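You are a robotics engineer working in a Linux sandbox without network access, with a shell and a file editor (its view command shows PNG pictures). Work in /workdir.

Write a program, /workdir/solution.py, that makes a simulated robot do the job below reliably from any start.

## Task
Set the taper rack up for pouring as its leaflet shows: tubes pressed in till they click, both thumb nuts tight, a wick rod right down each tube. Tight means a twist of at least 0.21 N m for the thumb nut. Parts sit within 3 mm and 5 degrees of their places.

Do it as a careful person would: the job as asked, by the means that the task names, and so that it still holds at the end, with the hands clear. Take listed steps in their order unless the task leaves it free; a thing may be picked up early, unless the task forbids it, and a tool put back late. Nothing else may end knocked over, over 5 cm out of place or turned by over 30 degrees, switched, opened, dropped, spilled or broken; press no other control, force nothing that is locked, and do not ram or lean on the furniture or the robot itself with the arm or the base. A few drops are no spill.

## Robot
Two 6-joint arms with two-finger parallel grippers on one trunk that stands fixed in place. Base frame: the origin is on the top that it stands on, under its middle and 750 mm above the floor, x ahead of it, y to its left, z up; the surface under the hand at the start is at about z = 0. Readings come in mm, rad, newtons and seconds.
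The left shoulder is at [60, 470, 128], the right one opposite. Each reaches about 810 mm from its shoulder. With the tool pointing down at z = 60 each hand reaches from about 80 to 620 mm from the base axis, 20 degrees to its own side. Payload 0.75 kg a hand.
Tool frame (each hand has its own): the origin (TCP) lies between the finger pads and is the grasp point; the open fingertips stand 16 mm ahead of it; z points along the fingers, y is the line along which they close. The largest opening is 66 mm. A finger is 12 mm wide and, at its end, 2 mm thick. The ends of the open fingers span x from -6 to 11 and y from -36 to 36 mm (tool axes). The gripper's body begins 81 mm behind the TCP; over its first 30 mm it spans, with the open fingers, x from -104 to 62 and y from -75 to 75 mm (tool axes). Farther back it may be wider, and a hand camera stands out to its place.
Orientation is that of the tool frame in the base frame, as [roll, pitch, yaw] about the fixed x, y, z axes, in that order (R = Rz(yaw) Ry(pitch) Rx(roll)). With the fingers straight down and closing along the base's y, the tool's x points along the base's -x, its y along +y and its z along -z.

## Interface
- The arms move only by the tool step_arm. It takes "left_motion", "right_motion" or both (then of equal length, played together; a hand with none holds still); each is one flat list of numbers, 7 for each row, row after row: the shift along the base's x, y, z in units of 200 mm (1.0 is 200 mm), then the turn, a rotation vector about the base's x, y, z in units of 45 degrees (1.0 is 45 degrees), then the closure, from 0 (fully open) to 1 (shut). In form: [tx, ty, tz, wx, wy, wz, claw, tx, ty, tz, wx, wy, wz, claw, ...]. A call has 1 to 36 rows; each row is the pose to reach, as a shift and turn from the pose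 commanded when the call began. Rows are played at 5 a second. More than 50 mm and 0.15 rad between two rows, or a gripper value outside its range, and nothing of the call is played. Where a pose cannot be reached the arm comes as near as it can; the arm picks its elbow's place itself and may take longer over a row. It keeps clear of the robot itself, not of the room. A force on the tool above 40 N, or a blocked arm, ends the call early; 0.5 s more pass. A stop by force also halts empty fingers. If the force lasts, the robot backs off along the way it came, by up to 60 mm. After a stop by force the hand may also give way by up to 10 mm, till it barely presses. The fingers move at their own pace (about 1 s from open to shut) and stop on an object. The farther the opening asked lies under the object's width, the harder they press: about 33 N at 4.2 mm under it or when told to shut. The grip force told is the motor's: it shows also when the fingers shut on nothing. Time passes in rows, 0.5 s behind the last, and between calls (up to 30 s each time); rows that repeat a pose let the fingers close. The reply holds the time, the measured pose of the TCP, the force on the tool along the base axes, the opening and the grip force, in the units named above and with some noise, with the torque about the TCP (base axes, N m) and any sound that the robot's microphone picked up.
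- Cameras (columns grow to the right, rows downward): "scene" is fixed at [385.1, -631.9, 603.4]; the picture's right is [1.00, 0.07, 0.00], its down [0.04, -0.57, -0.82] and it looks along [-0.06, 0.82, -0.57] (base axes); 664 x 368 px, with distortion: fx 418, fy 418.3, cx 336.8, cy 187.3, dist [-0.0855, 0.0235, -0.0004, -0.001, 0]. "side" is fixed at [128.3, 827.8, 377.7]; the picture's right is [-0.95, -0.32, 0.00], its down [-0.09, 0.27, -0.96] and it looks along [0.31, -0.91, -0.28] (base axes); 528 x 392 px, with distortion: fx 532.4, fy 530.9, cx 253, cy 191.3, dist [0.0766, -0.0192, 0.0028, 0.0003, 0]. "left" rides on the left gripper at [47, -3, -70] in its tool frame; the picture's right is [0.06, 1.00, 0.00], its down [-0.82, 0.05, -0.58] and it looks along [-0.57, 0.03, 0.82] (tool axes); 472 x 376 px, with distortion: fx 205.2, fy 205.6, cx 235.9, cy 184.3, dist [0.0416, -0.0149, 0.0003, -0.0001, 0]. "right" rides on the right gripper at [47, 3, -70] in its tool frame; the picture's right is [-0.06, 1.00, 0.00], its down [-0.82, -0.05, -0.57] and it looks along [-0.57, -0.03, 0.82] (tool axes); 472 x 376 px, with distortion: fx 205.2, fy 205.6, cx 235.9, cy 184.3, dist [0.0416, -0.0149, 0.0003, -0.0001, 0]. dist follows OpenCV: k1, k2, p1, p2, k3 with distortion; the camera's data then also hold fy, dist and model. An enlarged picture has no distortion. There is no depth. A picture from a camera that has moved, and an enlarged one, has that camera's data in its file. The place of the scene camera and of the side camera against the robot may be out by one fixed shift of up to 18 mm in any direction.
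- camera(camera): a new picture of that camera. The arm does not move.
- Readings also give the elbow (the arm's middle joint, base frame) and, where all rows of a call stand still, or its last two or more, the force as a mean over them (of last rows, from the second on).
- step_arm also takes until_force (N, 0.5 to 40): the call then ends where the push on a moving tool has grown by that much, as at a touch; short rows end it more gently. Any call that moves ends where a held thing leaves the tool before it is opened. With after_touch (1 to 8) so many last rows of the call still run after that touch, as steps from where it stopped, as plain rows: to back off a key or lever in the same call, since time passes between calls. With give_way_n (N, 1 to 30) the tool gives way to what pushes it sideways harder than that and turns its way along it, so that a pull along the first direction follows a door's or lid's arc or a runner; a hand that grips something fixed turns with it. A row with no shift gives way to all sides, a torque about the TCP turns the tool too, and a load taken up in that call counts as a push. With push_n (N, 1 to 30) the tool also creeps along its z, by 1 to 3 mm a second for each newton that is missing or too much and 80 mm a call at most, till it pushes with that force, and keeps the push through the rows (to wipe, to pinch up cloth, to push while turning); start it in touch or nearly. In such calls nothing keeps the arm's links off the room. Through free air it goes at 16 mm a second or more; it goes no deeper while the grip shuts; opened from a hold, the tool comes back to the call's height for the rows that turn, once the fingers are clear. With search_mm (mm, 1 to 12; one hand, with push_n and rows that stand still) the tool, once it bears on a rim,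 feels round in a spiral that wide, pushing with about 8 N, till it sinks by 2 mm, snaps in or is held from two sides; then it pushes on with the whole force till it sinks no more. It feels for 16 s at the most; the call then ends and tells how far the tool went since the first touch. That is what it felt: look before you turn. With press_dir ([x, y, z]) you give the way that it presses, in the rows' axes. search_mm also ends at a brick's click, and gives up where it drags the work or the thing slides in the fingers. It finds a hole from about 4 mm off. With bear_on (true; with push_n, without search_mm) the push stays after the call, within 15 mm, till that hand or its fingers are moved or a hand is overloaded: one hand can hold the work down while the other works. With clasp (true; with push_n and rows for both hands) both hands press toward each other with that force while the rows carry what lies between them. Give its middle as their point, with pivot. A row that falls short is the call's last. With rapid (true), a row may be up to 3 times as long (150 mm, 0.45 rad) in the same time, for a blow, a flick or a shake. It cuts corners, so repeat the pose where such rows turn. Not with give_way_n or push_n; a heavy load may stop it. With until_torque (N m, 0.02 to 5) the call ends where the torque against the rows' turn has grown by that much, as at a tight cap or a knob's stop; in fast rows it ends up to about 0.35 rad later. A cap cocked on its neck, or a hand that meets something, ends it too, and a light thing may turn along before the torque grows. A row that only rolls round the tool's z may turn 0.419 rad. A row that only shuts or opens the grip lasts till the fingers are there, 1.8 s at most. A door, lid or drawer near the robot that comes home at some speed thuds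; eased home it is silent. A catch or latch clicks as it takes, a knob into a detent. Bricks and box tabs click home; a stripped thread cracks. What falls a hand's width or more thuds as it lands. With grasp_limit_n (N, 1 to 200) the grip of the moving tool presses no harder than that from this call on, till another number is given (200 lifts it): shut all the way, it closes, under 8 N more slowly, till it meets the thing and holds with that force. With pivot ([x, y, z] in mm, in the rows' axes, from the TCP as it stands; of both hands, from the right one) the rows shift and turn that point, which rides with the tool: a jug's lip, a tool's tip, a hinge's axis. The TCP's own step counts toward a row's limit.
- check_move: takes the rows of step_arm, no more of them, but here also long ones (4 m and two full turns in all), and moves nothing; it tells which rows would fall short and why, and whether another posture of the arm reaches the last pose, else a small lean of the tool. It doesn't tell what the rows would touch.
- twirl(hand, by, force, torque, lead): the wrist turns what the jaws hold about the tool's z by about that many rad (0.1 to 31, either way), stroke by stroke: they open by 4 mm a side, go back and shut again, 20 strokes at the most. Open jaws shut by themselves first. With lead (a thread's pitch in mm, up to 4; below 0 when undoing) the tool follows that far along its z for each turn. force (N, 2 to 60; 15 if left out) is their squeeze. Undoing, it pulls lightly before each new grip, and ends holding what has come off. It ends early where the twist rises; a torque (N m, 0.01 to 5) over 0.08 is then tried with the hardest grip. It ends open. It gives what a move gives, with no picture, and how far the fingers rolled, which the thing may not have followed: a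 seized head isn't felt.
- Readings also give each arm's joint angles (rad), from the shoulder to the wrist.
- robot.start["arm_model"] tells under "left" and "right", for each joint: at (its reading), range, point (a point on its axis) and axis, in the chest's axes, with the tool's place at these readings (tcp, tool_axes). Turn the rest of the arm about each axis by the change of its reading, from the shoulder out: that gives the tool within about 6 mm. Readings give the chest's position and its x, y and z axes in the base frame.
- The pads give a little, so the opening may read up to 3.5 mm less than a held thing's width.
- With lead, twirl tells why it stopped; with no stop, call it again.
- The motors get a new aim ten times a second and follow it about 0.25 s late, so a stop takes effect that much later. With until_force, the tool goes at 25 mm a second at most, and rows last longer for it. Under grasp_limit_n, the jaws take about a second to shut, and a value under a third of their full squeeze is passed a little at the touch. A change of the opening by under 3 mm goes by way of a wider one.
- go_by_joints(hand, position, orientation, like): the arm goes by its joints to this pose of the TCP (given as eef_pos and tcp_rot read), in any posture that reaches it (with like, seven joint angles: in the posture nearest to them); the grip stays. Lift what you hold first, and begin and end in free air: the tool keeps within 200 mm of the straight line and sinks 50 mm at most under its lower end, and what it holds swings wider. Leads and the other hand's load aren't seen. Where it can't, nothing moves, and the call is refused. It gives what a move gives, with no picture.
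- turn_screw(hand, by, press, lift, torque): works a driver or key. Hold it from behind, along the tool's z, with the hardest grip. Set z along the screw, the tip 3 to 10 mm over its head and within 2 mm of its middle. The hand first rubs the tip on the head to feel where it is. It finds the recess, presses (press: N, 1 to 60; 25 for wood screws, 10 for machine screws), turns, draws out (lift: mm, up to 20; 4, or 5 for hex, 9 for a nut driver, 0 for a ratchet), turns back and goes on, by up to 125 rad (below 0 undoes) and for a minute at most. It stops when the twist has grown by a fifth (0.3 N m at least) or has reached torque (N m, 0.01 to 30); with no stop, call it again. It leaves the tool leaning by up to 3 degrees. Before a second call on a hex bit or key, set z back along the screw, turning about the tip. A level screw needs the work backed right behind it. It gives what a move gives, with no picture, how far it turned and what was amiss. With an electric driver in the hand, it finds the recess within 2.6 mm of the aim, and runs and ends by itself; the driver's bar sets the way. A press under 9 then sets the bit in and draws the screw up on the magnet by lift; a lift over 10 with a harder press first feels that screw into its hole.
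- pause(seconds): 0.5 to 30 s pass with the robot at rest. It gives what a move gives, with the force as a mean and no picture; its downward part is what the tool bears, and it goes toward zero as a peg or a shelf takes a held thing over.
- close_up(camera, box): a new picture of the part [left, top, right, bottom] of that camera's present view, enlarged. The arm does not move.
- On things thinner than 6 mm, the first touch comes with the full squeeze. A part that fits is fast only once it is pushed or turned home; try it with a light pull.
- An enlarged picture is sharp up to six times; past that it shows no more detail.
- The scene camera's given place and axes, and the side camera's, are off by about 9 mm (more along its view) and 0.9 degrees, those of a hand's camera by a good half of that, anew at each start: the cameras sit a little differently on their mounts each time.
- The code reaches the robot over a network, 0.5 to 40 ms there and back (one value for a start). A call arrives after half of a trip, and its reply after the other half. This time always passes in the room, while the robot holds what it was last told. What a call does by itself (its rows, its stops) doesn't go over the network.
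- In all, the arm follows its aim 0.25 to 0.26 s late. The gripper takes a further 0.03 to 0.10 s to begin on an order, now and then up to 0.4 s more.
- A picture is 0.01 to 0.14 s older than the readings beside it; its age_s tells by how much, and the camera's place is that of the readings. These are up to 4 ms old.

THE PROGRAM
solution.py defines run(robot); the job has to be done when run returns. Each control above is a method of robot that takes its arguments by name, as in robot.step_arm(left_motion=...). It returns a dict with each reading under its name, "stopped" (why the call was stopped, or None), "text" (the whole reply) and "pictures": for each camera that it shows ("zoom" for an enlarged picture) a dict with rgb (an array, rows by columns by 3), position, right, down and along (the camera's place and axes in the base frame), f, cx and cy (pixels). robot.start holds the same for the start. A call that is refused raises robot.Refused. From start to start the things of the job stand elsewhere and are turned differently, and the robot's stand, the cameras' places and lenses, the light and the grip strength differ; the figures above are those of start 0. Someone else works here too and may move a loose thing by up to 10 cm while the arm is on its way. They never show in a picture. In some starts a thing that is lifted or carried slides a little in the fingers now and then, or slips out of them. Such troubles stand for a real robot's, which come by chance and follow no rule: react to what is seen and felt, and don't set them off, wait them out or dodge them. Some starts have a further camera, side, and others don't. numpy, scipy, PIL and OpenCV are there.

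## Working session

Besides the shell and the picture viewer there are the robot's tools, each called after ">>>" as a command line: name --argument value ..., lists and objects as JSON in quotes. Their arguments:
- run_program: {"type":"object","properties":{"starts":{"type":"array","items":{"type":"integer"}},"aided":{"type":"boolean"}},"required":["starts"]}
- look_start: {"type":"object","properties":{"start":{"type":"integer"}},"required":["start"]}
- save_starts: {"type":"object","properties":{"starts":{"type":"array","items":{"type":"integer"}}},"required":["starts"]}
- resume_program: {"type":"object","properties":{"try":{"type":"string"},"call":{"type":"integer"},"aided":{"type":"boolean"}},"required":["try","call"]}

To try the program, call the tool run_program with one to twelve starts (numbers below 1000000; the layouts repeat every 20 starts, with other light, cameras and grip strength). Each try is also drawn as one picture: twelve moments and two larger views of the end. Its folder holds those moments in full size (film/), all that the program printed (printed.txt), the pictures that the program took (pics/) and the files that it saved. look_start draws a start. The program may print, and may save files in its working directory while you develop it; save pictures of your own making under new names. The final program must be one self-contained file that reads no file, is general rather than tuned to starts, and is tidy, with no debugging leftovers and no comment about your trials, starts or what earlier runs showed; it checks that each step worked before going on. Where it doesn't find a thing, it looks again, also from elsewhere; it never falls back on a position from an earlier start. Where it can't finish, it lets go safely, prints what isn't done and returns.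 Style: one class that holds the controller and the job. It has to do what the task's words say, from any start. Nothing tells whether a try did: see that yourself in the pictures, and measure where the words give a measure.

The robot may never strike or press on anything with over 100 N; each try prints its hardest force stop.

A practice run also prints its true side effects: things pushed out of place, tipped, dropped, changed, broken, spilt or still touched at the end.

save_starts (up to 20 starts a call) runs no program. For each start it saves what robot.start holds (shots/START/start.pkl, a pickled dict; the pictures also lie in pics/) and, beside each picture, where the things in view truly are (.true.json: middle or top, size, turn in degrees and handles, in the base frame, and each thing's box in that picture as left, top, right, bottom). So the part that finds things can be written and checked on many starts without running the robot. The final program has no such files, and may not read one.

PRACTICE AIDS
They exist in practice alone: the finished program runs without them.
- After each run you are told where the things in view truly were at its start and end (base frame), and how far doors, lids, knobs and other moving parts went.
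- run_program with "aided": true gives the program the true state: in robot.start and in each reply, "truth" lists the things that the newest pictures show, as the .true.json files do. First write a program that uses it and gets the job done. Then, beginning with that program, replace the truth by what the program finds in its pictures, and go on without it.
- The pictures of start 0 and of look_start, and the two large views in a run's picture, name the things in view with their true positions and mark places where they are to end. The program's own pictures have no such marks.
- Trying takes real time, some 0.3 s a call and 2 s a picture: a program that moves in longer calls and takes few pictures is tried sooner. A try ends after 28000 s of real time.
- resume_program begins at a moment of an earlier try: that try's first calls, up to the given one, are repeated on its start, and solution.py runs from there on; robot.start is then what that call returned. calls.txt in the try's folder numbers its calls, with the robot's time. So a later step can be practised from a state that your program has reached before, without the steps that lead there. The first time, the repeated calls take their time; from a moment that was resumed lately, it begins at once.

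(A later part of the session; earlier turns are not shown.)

```bash
cd /workdir; cat src/1geo.py src/2vis.py src/3shapes.py
```

```text
"""Sets up the taper rack: tubes, pouring trough, thumb nuts and wick rods, by hand camera and touch."""
import itertools
from types import SimpleNamespace

import cv2
import numpy as np
from scipy.spatial.transform import Rotation

UP = np.array([0.0, 0.0, 1.0])
DEG = np.pi / 180


# Rigid poses are 4 x 4 matrices in mm; a twist is a rotation vector followed by a shift.

def turn(vector):
    return cv2.Rodrigues(np.array(vector, float))[0]


def turn_of(matrix):
    return Rotation.from_matrix(matrix).as_rotvec()


def pose(place=(0, 0, 0), axes=np.eye(3)):
    out = np.eye(4)
    out[:3, :3], out[:3, 3] = axes, place
    return out


def pose_of(place, axes):
    """A pose from a place and three rounded axis directions."""
    return pose(place, turn(turn_of(np.array(axes, float).T)))


def flat(x, y, yaw=0.0, z=0.0):
    return pose((x, y, z), turn(UP * yaw))


def along(place, axis):
    """A pose whose z is this direction."""
    return pose(place, turn(UP * heading(axis)) @ turn([0, np.arccos(np.clip(axis[2], -1, 1)), 0]))


def inv(a):
    return pose(-a[:3, :3].T @ a[:3, 3], a[:3, :3].T)


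def carry(a, points):
    return np.asarray(points, float) @ a[:3, :3].T + a[:3, 3]


def twisted(twist):
    return pose(twist[3:], turn(twist[:3]))


def twist_of(a):
    return np.r_[turn_of(a[:3, :3]), a[:3, 3]]


def apart(a, b):
    """The turn and shift, in base axes, that bring pose a to pose b."""
    return np.r_[turn_of(b[:3, :3] @ a[:3, :3].T), b[:3, 3] - a[:3, 3]]


def nudged(a, twist):
    return pose(a[:3, 3] + twist[3:], turn(twist[:3]) @ a[:3, :3])


def raised(a, height):
    return pose(UP * height) @ a


def adjoint(a):
    out = np.kron(np.eye(2), a[:3, :3])
    out[3:, :3] = np.cross(a[:3, 3], a[:3, :3].T).T
    return out


def spread(angles, shifts):
    """Covariance of a twist from standard deviations in degrees and mm."""
    return np.diag(np.r_[np.ones(3) * angles * DEG, np.ones(3) * shifts] ** 2)


def about(point, cov):
    """The covariance of a pose, from that of the same pose taken at one of its points."""
    return adjoint(pose(point)) @ cov @ adjoint(pose(point)).T


def unit(v):
    return v / (np.linalg.norm(v, axis=-1, keepdims=True) + 1e-12)


def wrap(angle, period=2 * np.pi):
    return (angle + period / 2) % period - period / 2


def heading(v):
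    return np.arctan2(v[1], v[0])


def tool_axes(azimuth, tilt=0.0):
    """Fingers down, leaning by tilt toward the azimuth, closing along a level line."""
    return turn(UP * azimuth) @ turn([0, -tilt, 0]) @ np.diag([-1.0, 1.0, -1.0])


def lean_of(held):
    """The tilt of the tool at which a part that lies like this in the fingers is upright."""
    return np.arctan2(-held[0, 2], -held[2, 2])


# The arm: its joints, and how the true joint angles differ from the read ones.

JOINTS, SHOULDER, ELBOW, WRIST, ROLL = [0, 1, 3, 4, 5, 6], 1, 2, 4, 5
FLAW_SPREAD = np.array([0.4, 1.2, 2.0, 2.5, 2.5, 1.5, 0.7, 2.0, 1.5, 1.5]) * DEG


def arm_of(start, hand):
    model, chest = start['arm_model'][hand], pose_of(start['chest position'], start['chest axes'])
    points = carry(chest, model['point'])[JOINTS]
    return SimpleNamespace(hand=hand, rest=np.array(model['at'])[JOINTS], limits=np.array(model['range'])[JOINTS],
                           points=points, shoulder=points[1], tool=chest @ pose_of(model['tcp'], model['tool_axes']),
                           axes=unit(np.array(model['axis'])[JOINTS] @ chest[:3, :3].T))


def forward(arm, angles):
    """The tool's pose and, in columns, the turn and shift that each joint gives it."""
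    link, axes, points = np.eye(4), [], []
    for point, axis, change in zip(arm.points, arm.axes, angles - arm.rest):
        axes.append(link[:3, :3] @ axis)
        points.append(carry(link, point))
        swing = turn(axis * change)
        link = link @ pose(point - swing @ point, swing)
    tool = link @ arm.tool
    return tool, np.c_[axes, np.cross(axes, tool[:3, 3] - points)].T


def flaw_effects(jacobian):
    """Joint errors per flaw: an offset for each joint, and a sag under the arm's weight for four."""
    return np.c_[np.eye(6), np.diag(jacobian[5] / 500)[:, 1:5]]


def dead_band(jacobian):
    """How far friction leaves each joint behind its command; the shoulder's grows with the arm's overhang."""
    return np.array([2.2, 0.032 * abs(jacobian[5, 1]), 6.5, 3.3, 3.5, 1.0]) * 1e-3


def solve(arm, goal, angles):
    """Joint angles for a tool pose, and by how much they miss it."""
    scale = np.array([200, 200, 200, 1, 1, 1])
    for _ in range(40):
        tool, jacobian = forward(arm, angles)
        miss, jacobian = apart(tool, goal) * scale, jacobian * scale[:, None]
        step = np.linalg.solve(jacobian.T @ jacobian + 50 * np.eye(6), jacobian.T @ miss)
        if np.abs(step).max() < 2e-5:
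            break
        angles = np.clip(angles + step * min(1, 0.4 / np.abs(step).max()), *(arm.limits + (0.1, -0.1)).T)
    return angles, np.abs(miss).max()


def stretch(arm, goal):
    """Distance from the shoulder to the wrist for a tool pose."""
    return np.linalg.norm(goal[:3, 3] - 200 * goal[:3, 2] - arm.shoulder)


def bearing(arm, point):
    return heading(point - arm.shoulder)


def reach(arm, points):
    """Level distance from the shoulder to each point."""
    return np.linalg.norm(np.asarray(points)[..., :2] - arm.shoulder[:2], axis=-1)


def leaned(arm, goal, point=(0, 0, 0), most=585):
    """The pose, leaning toward the shoulder about a point of the tool as far as the arm's length requires."""
    pivot = pose(carry(goal, point))
    axis = turn(UP * bearing(arm, pivot[:3, 3])) @ (0, -1, 0)
    for angle in np.arange(0, 60) * DEG:
        there = pivot @ pose(axes=turn(axis * angle)) @ inv(pivot) @ goal
        if stretch(arm, there) < most:
            break
    return there


def posture(arm, goal):
    """Elbow-up joint angles for a tool pose, and by how much they miss it."""
    toward, sense = bearing(arm, goal[:3, 3] - 200 * goal[:3, 2]), np.sign(arm.axes[0, 2])
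    roll = wrap(heading(goal[:3, 1]) - np.pi / 2 - toward)
    return solve(arm, goal, np.array([toward * sense, 0.2, 1.4, 0, 1.4, -roll * sense]))


# A shape is a list of edges that show in pictures and a list of solids that hide edges.

def line(a, b, step=6.0):
    a, b = np.array(a, float), np.array(b, float)
    count = max(2, int(np.linalg.norm(b - a) / step))
    return 'fixed', a + np.outer((np.arange(count) + 0.5) / count, b - a), np.tile(unit(b - a), (count, 1))


def ring(x, y, z, radius, count=24):
    angle = np.arange(count) * 2 * np.pi / count
    cos, sin = np.cos(angle), np.sin(angle)
    return 'fixed', np.c_[x + radius * cos, y + radius * sin, z + 0 * cos], np.c_[-sin, cos, 0 * cos]


def flanks(x, y, low, high, radius, step=5.0):
    count = max(2, int((high - low) / step))
    return 'flanks', np.array([x, y]), radius, low + (high - low) * (np.arange(count) + 0.5) / count


def frame(half_x, half_y, z, step=6.0):
    corners = [(half_x, half_y, z), (-half_x, half_y, z), (-half_x, -half_y, z), (half_x, -half_y, z)]
    return [line(corners[i - 1], corners[i], step) for i in range(4)]


def slab(half_x, half_y, low, high, step=6.0):
    uprights = [line((i * half_x, j * half_y, low), (i * half_x, j * half_y, high), step)
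                for i in (-1, 1) for j in (-1, 1)]
    return frame(half_x, half_y, low, step) + frame(half_x, half_y, high, step) + uprights


def box(low, high):
    return 'box', np.array(low, float), np.array(high, float)


def drum(x, y, low, high, radius):
    return 'drum', np.array([x, y, low], float), np.array([radius, radius, high], float)


def edge_points(edges, eye):
    """Points and tangents of the edges as they lie for a camera at eye, and the edge of each."""
    points, tangents = [], []
    for edge in edges:
        if edge[0] == 'fixed':
            points.append(edge[1])
            tangents.append(edge[2])
            continue
        _, middle, radius, heights = edge
        toward = eye[:2] - middle
        half = np.arccos(min(1.0, radius / (np.linalg.norm(toward) + 1e-9)))
        angle = np.repeat(heading(toward) + np.array([half, -half]), len(heights))
        points.append(np.c_[middle + radius * np.c_[np.cos(angle), np.sin(angle)], np.tile(heights, 2)])
        tangents.append(np.outer(np.repeat([1, -1], len(heights)), UP))
    return np.vstack(points), np.vstack(tangents), np.repeat(np.arange(len(points)), [len(p) for p in points])


def hidden(points, eye, solids, grow=-0.4):
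    """Which points lie behind one of the solids, seen from eye."""
    ray, out = eye - points, np.zeros(len(points), bool)
    with np.errstate(all='ignore'):
        for kind, low, high in solids:
            one, two = (low - grow - points) / ray, (high + grow - points) / ray
            enter, leave = np.minimum(one, two), np.maximum(one, two)
            if kind == 'drum':
                off, run = points[:, :2] - low[:2], ray[:, :2]
                a, b = (run * run).sum(1), (off * run).sum(1)
                root = np.sqrt(b * b - a * ((off * off).sum(1) - (high[0] + grow) ** 2))
                enter[:, :2], leave[:, :2] = ((-b - root) / a)[:, None], ((root - b) / a)[:, None]
            enter, leave = enter.max(1), leave.min(1)
            out |= (enter < leave) & (leave > 0) & (enter < 1)
    return out


# A shot is one picture with its lens data and the mask of the fingers.

def pixels(shot, points):
    depth = np.maximum(points[..., 2], 1.0)
    x, y = points[..., 0] / depth, points[..., 1] / depth
    if 'dist' in shot:
        k1, k2, p1, p2 = (float(k) for k in shot['dist'][:4])
        square = np.minimum(x * x + y * y, 2.5)
        gain = 1 + square * (k1 + square * k2)
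        x, y = (x * gain + 2 * p1 * x * y + p2 * (square + 2 * x * x),
                y * gain + 2 * p2 * x * y + p1 * (square + 2 * y * y))
    return np.stack([shot['f'] * x + shot['cx'], shot.get('fy', shot['f']) * y + shot['cy']], -1)


def in_view(shot, points, margin=4):
    spots = pixels(shot, points)
    height, width = shot['mask'].shape
    inside = (points[:, 2] > 10) & (spots > margin).all(1) & (spots < (width - 1 - margin, height - 1 - margin)).all(1)
    inside[inside] = ~shot['mask'][spots[inside, 1].astype(int), spots[inside, 0].astype(int)]
    return inside


def normals_of(shot, points, tangents):
    return unit(pixels(shot, points + 0.1 * tangents) - pixels(shot, points))[:, ::-1] * (1, -1)


def visible_edges(shape, seen, blockers=()):
    """Edge points, tangents and edge numbers of a shape at pose seen (camera axes) that nothing hides."""
    eye = inv(seen)[:3, 3]
    points, tangents, number = edge_points(shape[0], eye)
    keep = ~hidden(points, eye, shape[1])
    for solids, where, grow in blockers:
        keep &= ~hidden(carry(inv(where) @ seen, points), inv(where)[:3, 3], solids, grow)
    return points[keep], tangents[keep], number[keep]


def nearest_edges(shot, spots, normals, span):
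    """Offset along each normal to the likeliest picture edge, and that edge's contrast."""
    steps = np.arange(-np.ceil(span) - 1, np.ceil(span) + 1.1, 0.5)
    along = normals[:, ::-1] * (1, -1)
    profile = 0
    for side in (-1.2, 0, 1.2):
        at = ((spots + side * along)[:, None] + steps[None, :, None] * normals[:, None]).astype(np.float32)
        profile = profile + cv2.remap(shot['image'], at, None, cv2.INTER_CUBIC, borderMode=cv2.BORDER_REPLICATE) / 3
    slope = np.linalg.norm(profile[:, 2:] - profile[:, :-2], axis=2)
    contrast = slope[:, 1:-1] / (profile[:, 2:-2].mean(2) + 40)
    steps = steps[2:-2]
    peak = (slope[:, 1:-1] >= slope[:, 2:]) & (slope[:, 1:-1] > slope[:, :-2])
    best = (peak * contrast / (contrast + 0.1) * np.exp(-(steps / span) ** 2)).argmax(1)
    row = np.arange(len(spots))
    a, b, c = (slope[row, best + k] for k in range(3))
    offset = steps[best] + np.clip(0.25 * (a - c) / np.minimum(a - 2 * b + c, -1e-6), -0.5, 0.5)
    return offset, (contrast * peak)[row, best]


def edge_field(shot, blur):
    """Strength of sharp picture edges in eight directions, blurred, with a border of zeros."""
    if 'field' not in shot:
        image = cv2.GaussianBlur(np.log(shot['image'] + 20), (0, 0), 0.7)
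        dx, dy = cv2.Sobel(image, -1, 1, 0) / 8, cv2.Sobel(image, -1, 0, 1) / 8
        xx, xy, yy = (dx * dx).sum(2), (dx * dy).sum(2), (dy * dy).sum(2)
        across = [np.sqrt(np.abs(xx * np.cos(a) ** 2 + xy * np.sin(2 * a) + yy * np.sin(a) ** 2), dtype=np.float32)
                  for a in np.arange(8) * np.pi / 8]
        layers = np.maximum(np.stack([across[k] - across[k - 4] for k in range(8)], -1), 0)
        layers = np.maximum(layers - cv2.GaussianBlur(layers, (0, 0), 2), 0)
        shot['field'] = {0: layers / (layers + 0.015) * ~shot['mask'][..., None]}
    if blur not in shot['field']:
        soft = cv2.GaussianBlur(shot['field'][0], (0, 0), blur) * np.sqrt(blur)
        shot['field'][blur] = np.pad(soft, ((1, 1), (1, 1), (0, 0)))
    return shot['field'][blur]


def search(shape, seen, cov, shot, blockers, rng, count=1500):
    """Annealed particle search round the expected pose; returns a few good, distinct poses."""
    points, tangents, _ = visible_edges(shape, seen, blockers)
    keep = carry(seen, points)[:, 2] > 20
    keep[keep] = (np.abs(pixels(shot, carry(seen, points[keep])) - (shot['cx'], shot['cy'])) < 320).all(1)
    if keep.sum() < 10:
        return [seen]
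    keep = rng.permutation(np.nonzero(keep)[0])[:160]
    points, tangents = points[keep], tangents[keep]
    normals = normals_of(shot, carry(seen, points), tangents @ seen[:3, :3].T)
    layer = np.round(heading(normals.T) * 8 / np.pi).astype(int) % 8
    root, last = np.linalg.cholesky(cov), np.array(shot['mask'].shape[::-1]) + 1

    def merit(draws, blur):
        twists = draws @ root.T
        axes = (seen[:3, :3] @ Rotation.from_rotvec(twists[:, :3]).as_matrix()).astype(np.float32)
        moved = points.astype(np.float32) @ axes.transpose(0, 2, 1)
        moved += carry(seen, twists[:, 3:]).astype(np.float32)[:, None]
        at = np.clip((pixels(shot, moved) + 1.5).astype(int), 0, last)
        return edge_field(shot, blur)[at[..., 1], at[..., 0], layer].mean(1) - 0.002 * (draws ** 2).sum(1)

    draws = rng.normal(size=(3 * count, 6))
    for blur in (5, 5, 3, 3, 2, 2, 1, 1):
        elite = draws[np.argsort(-merit(draws, blur))[:count // 15]]
        one, two, three = (elite[rng.integers(len(elite), size=count)] for _ in range(3))
        draws = np.vstack([elite, one + rng.uniform(0, 0.6, (count, 1)) * (two - three)
                           + rng.normal(size=(count, 6)) * 0.01 * blur])
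    found = []
    for draw in draws[np.argsort(-merit(draws, 1))[:count // 10]]:
        there = seen @ twisted(root @ draw)
        spots = pixels(shot, carry(there, points))
        if len(found) < 4 and all(np.linalg.norm(spots - other, axis=1).mean() > 2 for _, other in found):
            found.append((there, spots))
    return [there for there, _ in found]


def refine(shape, seen, prior, cov, shots, blockers=(), spans=(4, 2.5, 1.5, 1.5)):
    """Fits a shape's edges to the shots. Returns its pose, the share of edges found and their information."""
    stiffness, share, information = np.linalg.inv(cov), 0.0, np.zeros((6, 6))
    for span in spans:
        points, tangents, _ = visible_edges(shape, seen, blockers)
        matches, total = [], 0
        for shot in shots:
            keep = np.nonzero(in_view(shot, carry(seen, points)))[0]
            if len(keep) == 0:
                continue
            there, slack = carry(seen, points[keep]), np.sqrt(shot['zoom'])
            spots, normals = pixels(shot, there), normals_of(shot, there, tangents[keep] @ seen[:3, :3].T)
            offset, contrast = nearest_edges(shot, spots, normals, span * slack)
            good = contrast > 0.02
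            total += len(keep)
            matches.append((shot, points[keep][good], (spots + offset[:, None] * normals)[good],
                            normals[good] / slack, contrast[good] / (contrast[good] + 0.04)))
        if sum(len(match[1]) for match in matches) < 12:
            return seen, 0.0, np.zeros((6, 6))
        for _ in range(3):
            rows, misses = [], []
            for shot, own, goal, normals, _ in matches:
                there = carry(seen, own)
                spots = pixels(shot, there)
                slope = np.stack([((pixels(shot, there + 0.01 * axis) - spots) * normals).sum(1) * 100
                                  for axis in seen[:3, :3].T], 1)
                rows.append(np.c_[np.cross(own, slope), slope])
                misses.append(((goal - spots) * normals).sum(1))
            rows, misses = np.vstack(rows), np.concatenate(misses)
            weight = np.concatenate([match[4] for match in matches]) / (1 + (misses / (0.45 * span)) ** 2) ** 2
            information = (rows.T * weight) @ rows
            pull = (rows.T * weight) @ misses - stiffness @ twist_of(inv(prior) @ seen)
            seen = seen @ twisted(np.linalg.solve(information + stiffness, pull))
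        share = np.exp(-(misses / 0.8) ** 2).sum() / total
    return seen, share, information


# The parts, each in its own frame: z up, from the table for things that stand, from the top for tubes and rods.

HOLES, POSTS, SLOTS = (-60, -20, 20, 60), (-115, 115), ((-28, -28), (-28, 28), (28, 28), (28, -28))
BASE_TOP, SHOULDER_TOP, TUBE_TOP, STUD_TOP = 20.0, 98.0, 105.2, 118.0
PLATE_TOP, ROD_TOP, TUBE_LENGTH, ROD_LENGTH, PITCH = 106.0, 138.0, 96.0, 126.0, 1.25


def finger_shape(gap):
    edges = []
    for side in (-1, 1):
        outer, near, far = np.array([[8.28, gap / 2 + 1.61, 16], [8.28, gap / 2, 16], [-1.65, gap / 2, 16]])
        corners = np.array([outer + (7.8, 18, -40), outer, near, far, far + (-23.7, 6.6, -65)]) * (1, side, 1)
        edges += [line(corners[0], corners[1], 2), line(corners[2], corners[3], 1.5), line(corners[3], corners[4], 2.5)]
    return edges, []


def finger_mask(shot, mount, gap):
    hull = np.array([[8.3, 1.6, 16], [8.3, 0, 16], [-1.7, 0, 16], [-27, 7, -55], [18, 26, -35], [24, 40, -45],
                     [10, 70, -70], [-27, 50, -80], [-27, 7, -80]]) + (0, gap / 2, 0)
    mask, lens = np.zeros(shot['rgb'].shape[:2], np.uint8), {key: shot[key] for key in ('f', 'cx', 'cy')}
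    for side in (-1, 1):
        corners = carry(inv(mount), hull * (1, side, 1))
        corners[:, 2] = np.maximum(corners[:, 2], 5)
        cv2.fillConvexPoly(mask, cv2.convexHull(np.round(pixels(lens, corners)).astype(np.int32)), 1)
    return cv2.dilate(mask, np.ones((7, 7))) > 0


def rack_shape():
    edges = frame(135, 30, 2) + frame(134.8, 29.9, 19.6) + [ring(x, 0, 19.85, 8.05) for x in HOLES]
    solids = [box((-134.3, -29.3, 2), (134.3, 29.3, 19.6))]
    for x in POSTS:
        edges += [flanks(x, 0, 24, 96, 7.9), ring(x, 0, 19.9, 7.9, 16), ring(x, 0, 97.8, 7.9),
                  flanks(x, 0, 100, 116, 3.9, 3), ring(x, 0, STUD_TOP, 2.9, 12)]
        solids += [drum(x, 0, BASE_TOP, 97.8, 7.9), drum(x, 0, SHOULDER_TOP, 116.5, 3.9)]
    return edges, solids


def trough_shape():
    def rim(half_x, half_y, z):
        return ([line((i * half_x, -20, z), (i * half_x, 20, z)) for i in (-1, 1)]
                + [line((-72, j * half_y, z), (72, j * half_y, z)) for j in (-1, 1)])

    edges = frame(130, 24.8, 0) + rim(78.7, 24.8, 19.6) + rim(76.3, 22.35, 19.6) + rim(76.3, 22.35, 7.6)
    edges += rim(78.7, 24.8, 7.6)[:2] + [ring(x, 0, 7.6, 12) for x in HOLES] + [ring(x, 0, 7.6, 4.8) for x in POSTS]
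    solids = [box((-130, -24.8, 0), (130, 24.8, 7.6))]
    for i in (-1, 1):
        edges += [line((i * 130, -24.8, 7.6), (i * 130, 24.8, 7.6))]
        edges += [line((i * 130, j * 24.8, 7.6), (i * 80, j * 24.8, 7.6)) for j in (-1, 1)]
        solids += [box((-78.7, i * 23.6 - 1.25, 0), (78.7, i * 23.6 + 1.25, 19.6)),
                   box((i * 77.5 - 1.25, -24.8, 0), (i * 77.5 + 1.25, 24.8, 19.6))]
    return edges, solids


def block_shape(height):
    return slab(50, 50, 0, height, 4), [box((-50, -50, 0), (50, 50, height))]


def tube_shape():
    edges = [flanks(0, 0, -84, -2, 10.95, 4), ring(0, 0, 0, 8.5), ring(0, 0, -0.5, 10.8), ring(0, 0, -85, 10.9),
             flanks(0, 0, -94, -86, 7.3, 2), ring(0, 0, -TUBE_LENGTH, 5.5, 16)]
    return edges, [drum(0, 0, -85, 0, 10.95), drum(0, 0, -TUBE_LENGTH, -85, 6.5)]


def rod_shape():
    edges = [flanks(0, 0, -16, -2, 5.9, 1.5), ring(0, 0, 0, 4.5), ring(0, 0, -1.7, 5.9), ring(0, 0, -17.6, 5.9),
             flanks(0, 0, -36, -19, 1.5, 3), flanks(0, 0, -123, -56, 1.5, 5)]
    return edges, [drum(0, 0, -17.6, -1.7, 5.9), drum(0, 0, -48, -37, 7), drum(0, 0, -ROD_LENGTH, -18, 1.5)]


def nut_shape():
    edges = [ring(0, 0, 16, 13.05, 36), ring(0, 0, 16, 4.3), ring(0, 0, 4.65, 13.55, 36), flanks(0, 0, 5, 15, 13.55, 2),
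             ring(0, 0, 0, 8), ring(0, 0, 0, 4.3), flanks(0, 0, 0, 4.6, 8, 2)]
    return edges, [drum(0, 0, 4.65, 15.3, 13.45), drum(0, 0, 0, 4.65, 8)]


def round_part(name, shape, width, profile, skin, holds, **more):
    """profile: (z, radius) from the part's top to its tip; skin: (y, z) of spots that show its colour;
    holds: heights at which it can be gripped, the usual one first."""
    return SimpleNamespace(name=name, shape=shape, width=width, profile=np.array(profile, float), holds=holds,
                           tip=UP * profile[-1][0], middle=UP * (profile[0][0] + profile[-1][0]) / 2,
                           skin=np.array([(0, side * y, z) for y, z in skin for side in (-1, 1)], float), **more)


# For tubes and rods also: the height of the top when let go in the rack, the room needed above that, the arm's
# longest stretch there, the tool's tilts and side turn in degrees, and the jaws' opening in the block and the rack.
TUBE = round_part('tube', tube_shape(), 22, [(0, 11), (-85, 11), (-86, 7), (-TUBE_LENGTH, 6)],
                  [(5, -45), (5, -15), (5, -75)], (-15, -26, -42, -58, -74),
                  level=TUBE_TOP, headroom=30, most=580, tilts=range(0, 56, 5), span=90, gaps=(40, 30))
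ROD = round_part('rod', rod_shape(), 12, [(0, 6), (-50, 6), (-ROD_LENGTH, 1.5)],
                 [(2, -9), (2, -4), (2, -14), (3, -40), (3, -45)], (-9,),
                 level=163.0, headroom=65, most=610, tilts=range(15, 56, 5), span=40, gaps=(26, 26))
NUT = round_part('nut', nut_shape(), 27.8, [(16, 13.5), (4.7, 13.5), (4.6, 8), (0, 8)], [(9, 10)], (10.3,))
TROUGH = SimpleNamespace(name='trough', shape=trough_shape(), width=49.6, tip=0 * UP)


def joined(shape, part, place, with_edges=True):
    """A shape with a part added at a place."""
    place = np.array(place, float)
    edges = [(edge[0], edge[1] + place, edge[2]) if edge[0] == 'fixed'
             else (edge[0], edge[1] + place[:2], edge[2], edge[3] + place[2]) for edge in part[0] if with_edges]
    solids = [(kind, low + place, high + (place if kind == 'box' else UP * place)) for kind, low, high in part[1]]
    return shape[0] + edges, shape[1] + solids


def surface(solids):
    """Points on the solids, dense enough to test the hand against."""
    points = []
    for kind, low, high in solids:
        if kind == 'drum':
            points += [ring(*low[:2], z, high[0], 12)[1] for z in np.arange(high[2], low[2], -12)]
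        else:
            x, y = np.meshgrid(*(np.linspace(a, b, int((b - a) / 8) + 2) for a, b in zip(low[:2], high[:2])))
            points.append(np.c_[x.ravel(), y.ravel(), np.full(x.size, high[2])])
    return np.vstack(points)


def robot_surface(arms):
    """Points on the robot's mast, which leans back, and on the feet of its arms."""
    mast = [drum(-10, 0, 40, 70, 60)] + [drum(8 - 0.3 * z, 0, z - 1, z, 45) for z in range(90, 400, 25)]
    return surface(mast + [drum(*arm.shoulder[:2], z - 1, z, 100 if z < 20 else 60) for arm in arms for z in range(12, 140, 25)])


def clearance(tool, gap, points):
    """Least distance from the gripper at this pose to the points; below zero where one lies inside it."""
    x, y, z = carry(inv(tool), points).T
    back, y = 16 - z, np.abs(y)
    finger = [np.maximum(x - 9 - 0.2 * back, -0.94 * (x + 3 + 0.37 * back)),
              np.maximum(0.9 * (y - gap / 2 - 2 - 0.5 * back), gap / 2 - y), np.maximum(-back, back - 97)]
    body = [np.abs(x + 21) - 83, y - 75, z + 81]
    camera = [np.abs(x - 52) - 22, y - 25, z + 56]
    sides = np.array([finger, body, camera])
    return (np.linalg.norm(np.maximum(sides, 0), axis=1) + np.minimum(sides.max(1), 0)).min(initial=99)


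def hand_corners(tool):
    """The corners of the gripper's body and of its camera."""
    return carry(tool, [(-104, -75, -81), (-104, 75, -81), (62, -75, -81), (62, 75, -81), (74, 0, -56)])


def footprint_gap(thing, where, points):
    """Level distance from a thing's outline to each point."""
    return np.linalg.norm(np.maximum(np.abs(carry(inv(where), points)[:, :2]) - thing.size[:2], 0), axis=1)
```

```bash
cd /workdir; cat src/4find.py; sed -n 1,200p src/5job.py
```

```text
# First sight of a thing: a patch of its colour and size in a top view of the table.

def likeness(name, colours):
    """How much colours, relative to the table's, look like the thing's."""
    red, green, blue = np.moveaxis(colours, -1, 0)
    light = (red + green + blue) / 3 + 0.02
    reddish, warm = np.clip((red - green) / light * 4 - 1.4, 0, 1), (red - blue) / light * 6
    greenish = np.clip((green - np.maximum(red, blue)) / light * 6 - 0.6, 0, 1)
    woody = np.clip(warm - 0.6, 0, 1) * (1 - reddish)
    return {'trough': reddish, 'rod': greenish, 'rack': np.clip((0.65 - light) * 5, 0, 1) * np.clip(2 - warm, 0, 1),
            'tube': np.clip((light - 0.45) * 5, 0, 1) * np.clip(2.4 - warm, 0, 1) * (1 - greenish),
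            'nut': np.maximum(woody, np.clip((light - 1.15) * 5, 0, 1))}.get(name, woody)


def patch_scores(top, shown, cell, thing):
    """How well a rectangle of the thing's colour fits at each cell, and at which yaw."""
    like = (likeness(thing.name, top / np.median(top[shown], 0)) * shown).astype(np.float32)
    half_x, half_y, _ = thing.size
    span = int(np.hypot(half_x + 20, half_y + 20) / cell)
    u, v = np.meshgrid(*2 * [np.arange(-span, span + 1) * cell])
    yaws, scores = np.arange(0, thing.period, 6 * DEG), []
    for yaw in yaws:
        cos, sin = np.cos(yaw), np.sin(yaw)
        out = np.maximum(np.abs(u * cos + v * sin) - half_x, np.abs(v * cos - u * sin) - half_y)
        inner, outer = out < 0, (out > 5) & (out < 18)
        scores.append(cv2.filter2D(like, -1, inner / inner.sum() - outer / outer.sum(), borderType=cv2.BORDER_CONSTANT))
    return np.max(scores, 0), yaws[np.argmax(scores, 0)]


def disc_scores(top, shown, cell):
    """How well an even, brassy or glaring disc with a dark hole, on bare table, fits at each cell."""
    colour = np.log(top + 10)
    face, round_it = (np.array([np.roll(colour, np.round(at[:2] / cell).astype(int), (0, 1))
                                for at in ring(0, 0, 0, radius, 12)[1]]) for radius in (9, 26))
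    middle, ground = face.mean(0), np.median(round_it, 0)
    contrast = np.linalg.norm(ground - middle, axis=2)
    uneven = sum(np.sort(np.linalg.norm(a - b, axis=3), 0)[8] for a, b in ((face, middle), (round_it, ground)))
    cast = ground - np.median(colour[shown], 0)
    strange = 2 * np.ptp(cast, axis=2) + np.abs(cast.mean(2)) / 2
    hole, tint = (middle - colour).mean(2), (middle - ground) @ (0.6, 0.5, -1)
    score = np.clip(hole * 4, 0, 1) * np.clip(tint * 10 + 0.8, 0, 1) * contrast / (contrast + 2 * uneven + 0.05)
    return score * shown / (1 + strange ** 2), 0 * score


def sightings(shot, camera, thing):
    """Likely places of a thing in a shot, as (score, x, y, yaw)."""
    cell, found = 2 if thing.name == 'nut' else 4, []
    x, y = np.meshgrid(np.arange(20, 560, cell), np.arange(-400, 540, cell))
    points = carry(inv(camera), np.c_[x.ravel(), y.ravel(), np.full(x.size, thing.size[2])])
    shown = in_view(shot, points, 1).reshape(x.shape)
    if shown.mean() < 0.01:
        return found
    top = cv2.remap(shot['image'], pixels(shot, points).reshape(*x.shape, 2).astype(np.float32), None, cv2.INTER_LINEAR)
    score, yaw = disc_scores(top, shown, cell) if thing.name == 'nut' else patch_scores(top, shown, cell, thing)
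    while score.max() > 0.2 and len(found) < 4:
        at = np.unravel_index(score.argmax(), score.shape)
        found.append((score[at], x[at], y[at], yaw[at]))
        score[np.hypot(x - x[at], y - y[at]) < sum(thing.size[:2])] = 0
    return found


# A part that has fallen: a search, in shots from two sides, among the ways in which it can rest on what is known.

def height_under(points, bodies):
    """The top of the known solids at each point's x and y; bodies are pairs of solids and their pose."""
    heights = np.zeros(points.shape[:-1])
    for solids, where in bodies:
        own = carry(inv(where), points)[..., :2]
        for kind, low, high in solids:
            inside = (((own - low[:2]) ** 2).sum(-1) < (high[0] - 1) ** 2 if kind == 'drum'
                      else ((own > low[:2] + 1) & (own < high[:2] - 1)).all(-1))
            heights = np.maximum(heights, inside * high[2])
    return heights


def colour_at(shot, name, points):
    """The likeness to a thing of what a shot shows at points of the base frame; nan where they are out of view."""
    if name not in shot:
        like = likeness(name, shot['image'] / np.median(shot['image'][~shot['mask']], 0))
        shot[name] = np.pad(np.where(shot['mask'], np.nan, like), 1, constant_values=np.nan)
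    at = np.clip((pixels(shot, carry(inv(shot['camera']), points)) + 1.5).astype(int), 0, np.array(shot[name].shape[::-1]) - 1)
    return shot[name][at[..., 1], at[..., 0]]


def shows_colour(shot, part, where):
    return np.nan_to_num(colour_at(shot, part.name, carry(where, part.skin[:6]))).mean() > 0.4


def resemblance(part, places, axes, shot, blur):
    """How well a shot shows the part with its origin at these places and its z along these axes."""
    sight = unit(shot['camera'][:3, 3] - places - axes * part.middle[2])
    rise = (sight * axes).sum(1)
    facing = unit(sight - rise[:, None] * axes)
    frames = np.stack([facing, np.cross(axes, facing), axes], 1)
    outlines = []
    for angle in np.arange(-80, 81, 20) * DEG:
        eye = part.middle + 250 * np.array([np.cos(angle), 0, np.sin(angle)])
        points, tangents, _ = visible_edges(part.shape, pose(-eye))
        keep = np.linspace(0, len(points) - 1, 20 + 60 // blur).astype(int)
        outlines.append([points[keep], points[keep] + tangents[keep]])
    outlines = np.array(outlines)[np.clip(np.round(np.arcsin(rise * 0.999) / (20 * DEG)).astype(int) + 4, 0, 8)]
    spots = pixels(shot, carry(inv(shot['camera']), outlines @ frames[:, None] + places[:, None, None]))
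    layer = np.round(heading((spots[:, 1] - spots[:, 0]).T).T * 8 / np.pi + 4).astype(int) % 8
    at = np.clip((spots[:, 0] + 1.5).astype(int), 0, np.array(shot['mask'].shape[::-1]) + 1)
    colour = np.nan_to_num(colour_at(shot, part.name, part.skin @ frames + places[:, None])).mean(1)
    return edge_field(shot, blur)[at[..., 1], at[..., 0], layer].mean(1) * (0.15 + 0.85 * colour)


def resting_poses(part, shots, bodies, centre, radius, rng, count=20000):
    """The likeliest poses of a fallen part within a radius of a point, as (score, pose), best first."""
    anchor, levels = part.skin[0, 2], np.linspace(*part.profile[[-1, 0], 0], 16)
    heights, radii = levels - anchor, np.interp(levels, *part.profile[::-1].T)

    def rate(draws, blur):
        axes = unit(draws[:, 3:])
        core, lean = draws[:, None, :3] + heights[:, None] * axes[:, None], np.hypot(axes[:, 0], axes[:, 1])
        gaps = core[..., 2] - np.outer(lean, radii) - height_under(core, bodies)
        places = draws[:, :3] - anchor * axes + np.outer(draws[:, 2] - gaps.min(1), UP)
        unpropped = np.minimum(np.abs(gaps[:, :9].min(1) - gaps[:, 9:].min(1)) / 12, np.minimum(lean * 8, 1))
        score = np.mean([resemblance(part, places, axes, shot, blur) for shot in shots], 0)
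        absurd = (axes[:, 2] < -0.85) & (part is not NUT) | (gaps.min(1) < -119)
        return score * (1 - 0.2 * unpropped - absurd) * (1 - (draws[:, 2] / 25) ** 2), places, axes

    points = rng.uniform((-radius, -radius, 4), (radius, radius, 130), (20 * count, 3)) + (*centre[:2], 0)
    odds = np.prod([np.nan_to_num(colour_at(shot, part.name, points), nan=0.1) for shot in shots], 0) + 1e-9
    draws = np.c_[rng.choice(points, count, p=odds / odds.sum()) * (1, 1, 0), rng.normal(size=(count, 3))]
    draws[:, 5] *= rng.choice([0, 0.3, 1, 3], count)
    draws = draws[np.argsort(-rate(draws, 3)[0])[:200]]
    for blur, step in ((3, 4), (3, 4), (3, 3), (2, 3), (2, 2), (2, 2), (1, 1), (1, 1), (1, 0.6), (1, 0.4)):
        draws[:, 3:] = unit(draws[:, 3:])
        shakes = rng.normal(size=(16, len(draws), 6)) * rng.uniform(0, step, (16, len(draws), 1))
        shakes[..., 3:] *= 1.5 / np.ptp(heights)
        shakes[..., :2] += rng.normal(size=(16, len(draws), 1)) * draws[:, 3:5] * step
        shakes[0] = 0
        score, places, axes = rate((draws + shakes).reshape(-1, 6), blur)
        best = score.reshape(16, -1).argmax(0) * len(draws) + np.arange(len(draws))
        best = best[np.argsort(-score[best])[:len(draws) * 7 // 8]]
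        draws = (draws + shakes).reshape(-1, 6)[best]
    found = []
    for k in best:
        where = along(places[k], axes[k])
        if all(np.abs(carry(where, part.skin[:, 2:] * UP) - carry(other, part.skin[:, 2:] * UP)).max() > 15
               or axes[k] @ other[:3, 2] < 0 for _, other in found):
            found.append((score[k], where))
    return found


SAFE_HEIGHT, WRIST_FRICTION, TIGHT = 160.0, 0.05, 0.225
SLID = spread(0, (40, 0, 0))  # a long thing that lies elsewhere along its own length still shows most of its edges
SURVEY = [('left', 130, 230, 0), ('left', 130, 230, 18), ('right', 130, -130, 0), ('right', 130, -130, 18)]
FURTHER_SURVEY = [('left', 300, 300, 8), ('right', 300, -200, 8), ('left', 260, 90, 10), ('left', 150, 420, 5),
                  ('right', 150, -300, 5)]


class Job:
    """Controller of both arms, and the job. A step that goes amiss raises RuntimeError."""

    def __init__(self, robot):
        self.robot, self.reading = robot, robot.start
        self.tubes_in, self.trough_on, self.nuts_on, self.nuts_tight, self.rods_in = [], False, [], [], []
        self.latched, self.lost, self.area = 0, {}, None
        self.left, self.right = self.arms = [arm_of(robot.start, hand) for hand in ('left', 'right')]
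        self.state, self.cov = np.zeros(20), np.diag(np.tile(FLAW_SPREAD, 2) ** 2)
        self.rng, self.body = np.random.default_rng(0), robot_surface(self.arms)
        for k, arm in enumerate(self.arms):
            arm.flaws, arm.lens = slice(10 * k, 10 * k + 10), robot.start['pictures'][arm.hand]
            arm.claw, arm.way, arm.aim = 0.0, np.zeros(6), self.read(arm)[:3, :3]
            arm.load, arm.parked, arm.calibrated = None, False, False
            given = pose_of(arm.lens['position'], [arm.lens[key] for key in ('right', 'down', 'along')])
            arm.mount = inv(self.read(arm)) @ given
        self.things = []
        self.rack = self.new_thing('rack', rack_shape(), (135, 30, 20), np.pi)
        self.rod_block = self.new_thing('rod block', block_shape(40), (50, 50, 40), np.pi / 2)
        self.tube_block = self.new_thing('tube block', block_shape(22), (50, 50, 22), np.pi / 2)
        self.trough = self.new_thing('trough', trough_shape(), (130, 25, 10), np.pi)
        self.nuts = [self.new_thing('nut', nut_shape(), (14, 14, 15), 0.1) for _ in POSTS]
        for block, part, top in ((self.tube_block, TUBE, 107), (self.rod_block, ROD, 134)):
            block.part, block.slots = part, [(*slot, top) for slot in SLOTS]
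            block.filled = list(block.slots)

    def new_thing(self, name, shape, size, period):
        """A thing on the table; its x, y and yaw join the arms' flaws in the Kalman filter's state."""
        first = len(self.state)
        self.state, self.cov = np.pad(self.state, (0, 3)), np.pad(self.cov, (0, 3))
        self.things.append(SimpleNamespace(name=name, shape=shape, size=size, period=period, part=None, filled=[],
                                           pose=None, focus=size[2], index=slice(first, first + 3)))
        return self.things[-1]

    # Readings

    def call(self, name, **arguments):
        try:
            reply = getattr(self.robot, name)(**arguments)
        except self.robot.Refused as refusal:
            raise RuntimeError(f'the robot refused a call: {refusal}') from refusal
        if 'left_eef_pos' in reply:
            self.reading = reply
        heard = str(reply.get('heard'))
        self.latched += heard.count('snap') - heard.count('pop')
        return reply

    def sense(self, arm, name):
        return np.array(self.reading[f'{arm.hand}_{name}'])

    def angles(self, arm):
        return self.sense(arm, 'joint angles')[JOINTS]

    def read(self, arm):
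        return pose(self.sense(arm, 'eef_pos'), Rotation.from_euler('xyz', self.sense(arm, 'tcp_rot')).as_matrix())

    def error(self, arm, angles):
        """How far the tool truly lies from where it is read, as far as the pictures have shown."""
        tool, jacobian = forward(arm, angles)
        return apart(tool, forward(arm, angles + flaw_effects(jacobian) @ self.state[arm.flaws])[0])

    def tool(self, arm):
        return nudged(self.read(arm), self.error(arm, self.angles(arm)))

    # Motion. Friction leaves each joint a dead band behind its command; arm.way tells on which side.

    def angles_for(self, arm, goal):
        rounding = apart(self.read(arm), forward(arm, self.angles(arm))[0])
        angles = posture(arm, goal)[0]
        for _ in range(3):
            angles = solve(arm, nudged(goal, rounding - self.error(arm, angles)), angles)[0]
        return angles

    def play(self, arm, twists, **options):
        """One row for each twist. Keeps track of the commanded axes, and of what the fingers hold."""
        rows, before = [np.r_[twist[3:] / 200, twist[:3] / (45 * DEG), arm.claw] for twist in twists], self.read(arm)
        reply = self.call('step_arm', **{f'{arm.hand}_motion': np.ravel(rows).tolist()}, **options)
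        reset = 'now the measured' in (reply['stopped'] or '')
        arm.aim = self.read(arm)[:3, :3] if reset else turn(twists[-1][:3]) @ arm.aim
        if arm.load and self.sense(arm, 'finger_gap') < arm.load.part.width - 6:
            name, arm.load = arm.load.part.name, None
            self.lost[name] = (before + self.read(arm))[:3, 3] / 2 * (1, 1, 0)
            raise RuntimeError(f'the {name} has left the fingers')
        return reply

    def step(self, arm, twists, **options):
        """Plays turns and shifts from the commanded pose, with further rows where a step is too long."""
        path = [np.zeros(6)]
        for twist in twists:
            change = twist - path[-1]
            count = 1 + int(max(np.linalg.norm(change[:3]) / 0.145, np.linalg.norm(change[3:]) / 48))
            path += list(np.linspace(path[-1], twist, count + 1)[1:])
        return self.play(arm, path[1:37], **options)

    def glide(self, arm, end, pace, **options):
        """A straight, eased move of the TCP to these joint angles, led by the joints' dead bands."""
        start = self.angles(arm)
        first, jacobian = forward(arm, start)
        before, lead = first, arm.way * dead_band(jacobian)
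        whole = apart(first, forward(arm, end)[0])
        count = int(min(30, 1 + max(np.linalg.norm(whole[3:]) / pace, np.linalg.norm(whole[:3]) / 0.085)))
        way, twists = arm.way, []
        for part in np.r_[np.arange(1, count + 1) / count, 1]:
            part = part * part * (3 - 2 * part)
            there, jacobian = forward(arm, start + part * (end - start))
            there[:3, 3] = first[:3, 3] + part * whole[3:]
            way = np.clip(way + np.linalg.lstsq(jacobian, apart(before, there), rcond=None)[0] / 0.002, -1, 1)
            twists.append(apart(first, there) + jacobian @ (way * dead_band(jacobian) - lead))
            before = there
        arm.way, arm.parked = way, False
        reply = self.step(arm, twists, **options)
        if not (options and reply['stopped']) and np.linalg.norm(apart(self.read(arm), there)[3:]) > 30:
            raise RuntimeError('the arm does not get where it should')
        return reply

    def travel(self, arm, goal, pace=28.0, **options):
        start, end = self.angles(arm), self.angles_for(arm, goal)
        if np.linalg.norm(end - start) > 2.6:
            self.glide(arm, (start + end) / 2, pace, **options)
        return self.glide(arm, end, pace, **options)

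    def tip(self, arm):
        """The end of the fingers or of what they hold, in tool axes."""
        return carry(arm.load.held, arm.load.part.tip) if arm.load else 16 * UP

    def aloft(self, arm, goal):
        """The pose over this one at which the hand and its load pass above everything, however they turn."""
        tip = self.tip(arm)
        return leaned(arm, raised(goal, max(0, SAFE_HEIGHT + np.linalg.norm(tip) - goal[2, 3])), tip)

    def rise(self, arm):
        if self.tool(arm)[2, 3] - np.linalg.norm(self.tip(arm)) < SAFE_HEIGHT - 15:
            self.travel(arm, self.aloft(arm, self.tool(arm)))

    def other(self, arm):
        return self.right if arm is self.left else self.left

    def park(self, arm):
        if not arm.parked:
            self.rise(arm)
            side = np.sign(arm.shoulder[1])
            self.travel(arm, pose((290, 400 * side, 280), tool_axes(-20 * DEG * side)))
            arm.parked = True

    def fly(self, arm, goal, **options):
        """Up, across and down to a pose, with the other arm out of the way."""
        self.park(self.other(arm))
        self.rise(arm)
        via = self.aloft(arm, goal)
        reply = self.travel(arm, via)
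        return self.travel(arm, goal, 16, **options) if np.abs(via - goal).max() > 1e-6 else reply

    def approach(self, arm, goal):
        """Straight to a pose if the hand is close to it, else through the free air above."""
        off = apart(self.tool(arm), goal)
        if np.linalg.norm(off[3:5]) < 15 and np.linalg.norm(off[:3]) < 0.3:
            return self.travel(arm, goal, 12)
        return self.fly(arm, goal)

    def settle(self, arm, goal, points, tolerance=0.5):
        """Brings points of the tool (tool axes) over their goals. Each try comes in slowly and from the side
        that the joints turn from on the way down, so that their friction acts alike every time."""
        down = np.where(self.angles_for(arm, raised(goal, -10)) > self.angles_for(arm, goal), 1, -1)
        down[SHOULDER] = 1
        for gain in (1, 1, 0.8, 0.6) + 8 * (0.45,):
            here, jacobian = forward(arm, self.angles(arm))
            band = dead_band(jacobian)
            angles = self.angles(arm) + gain * (self.angles_for(arm, goal) - self.angles(arm)) + (down - arm.way) * band
            reply = self.step(arm, [apart(here, forward(arm, angles - down * (2 * band + 0.016) * share)[0])
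                                    for share in (1, 1, 0.7, 0.45, 0.25, 0.1, 0, 0)])
            arm.way = down
            if reply['stopped'] or self.sense(arm, 'ft_force')[2] > 8:
                raise RuntimeError('the hand met something in its way')
            miss = np.atleast_2d(carry(self.tool(arm), points) - carry(goal, points))
            if np.linalg.norm(miss[:, :2], axis=1).max() < tolerance and np.abs(miss[:, 2]).max() < 1 + 2 * tolerance:
                return
            tolerance *= 1.12
        raise RuntimeError('the hand does not come to rest where it should')

    def sink(self, arm, depth, force, pace=1.5):
        """Straight down, till the push has grown by force; tells whether it has."""
        depths = np.linspace(0, depth, min(35, int(depth / pace) + 1) + 1)[1:]
        return bool(self.step(arm, [np.r_[np.zeros(5), -z] for z in depths], until_force=force)['stopped'])

    def descend(self, arm, path, force):
        """Follows tool poses downward; tells whether it got through. The joints' friction can stop a move
        too, so only a stop without headway counts."""
        for _ in range(6):
            here = self.tool(arm)
            ahead = [apart(here, there) for there in path if there[2, 3] < here[2, 3] - 2][:12]
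            if not ahead:
```

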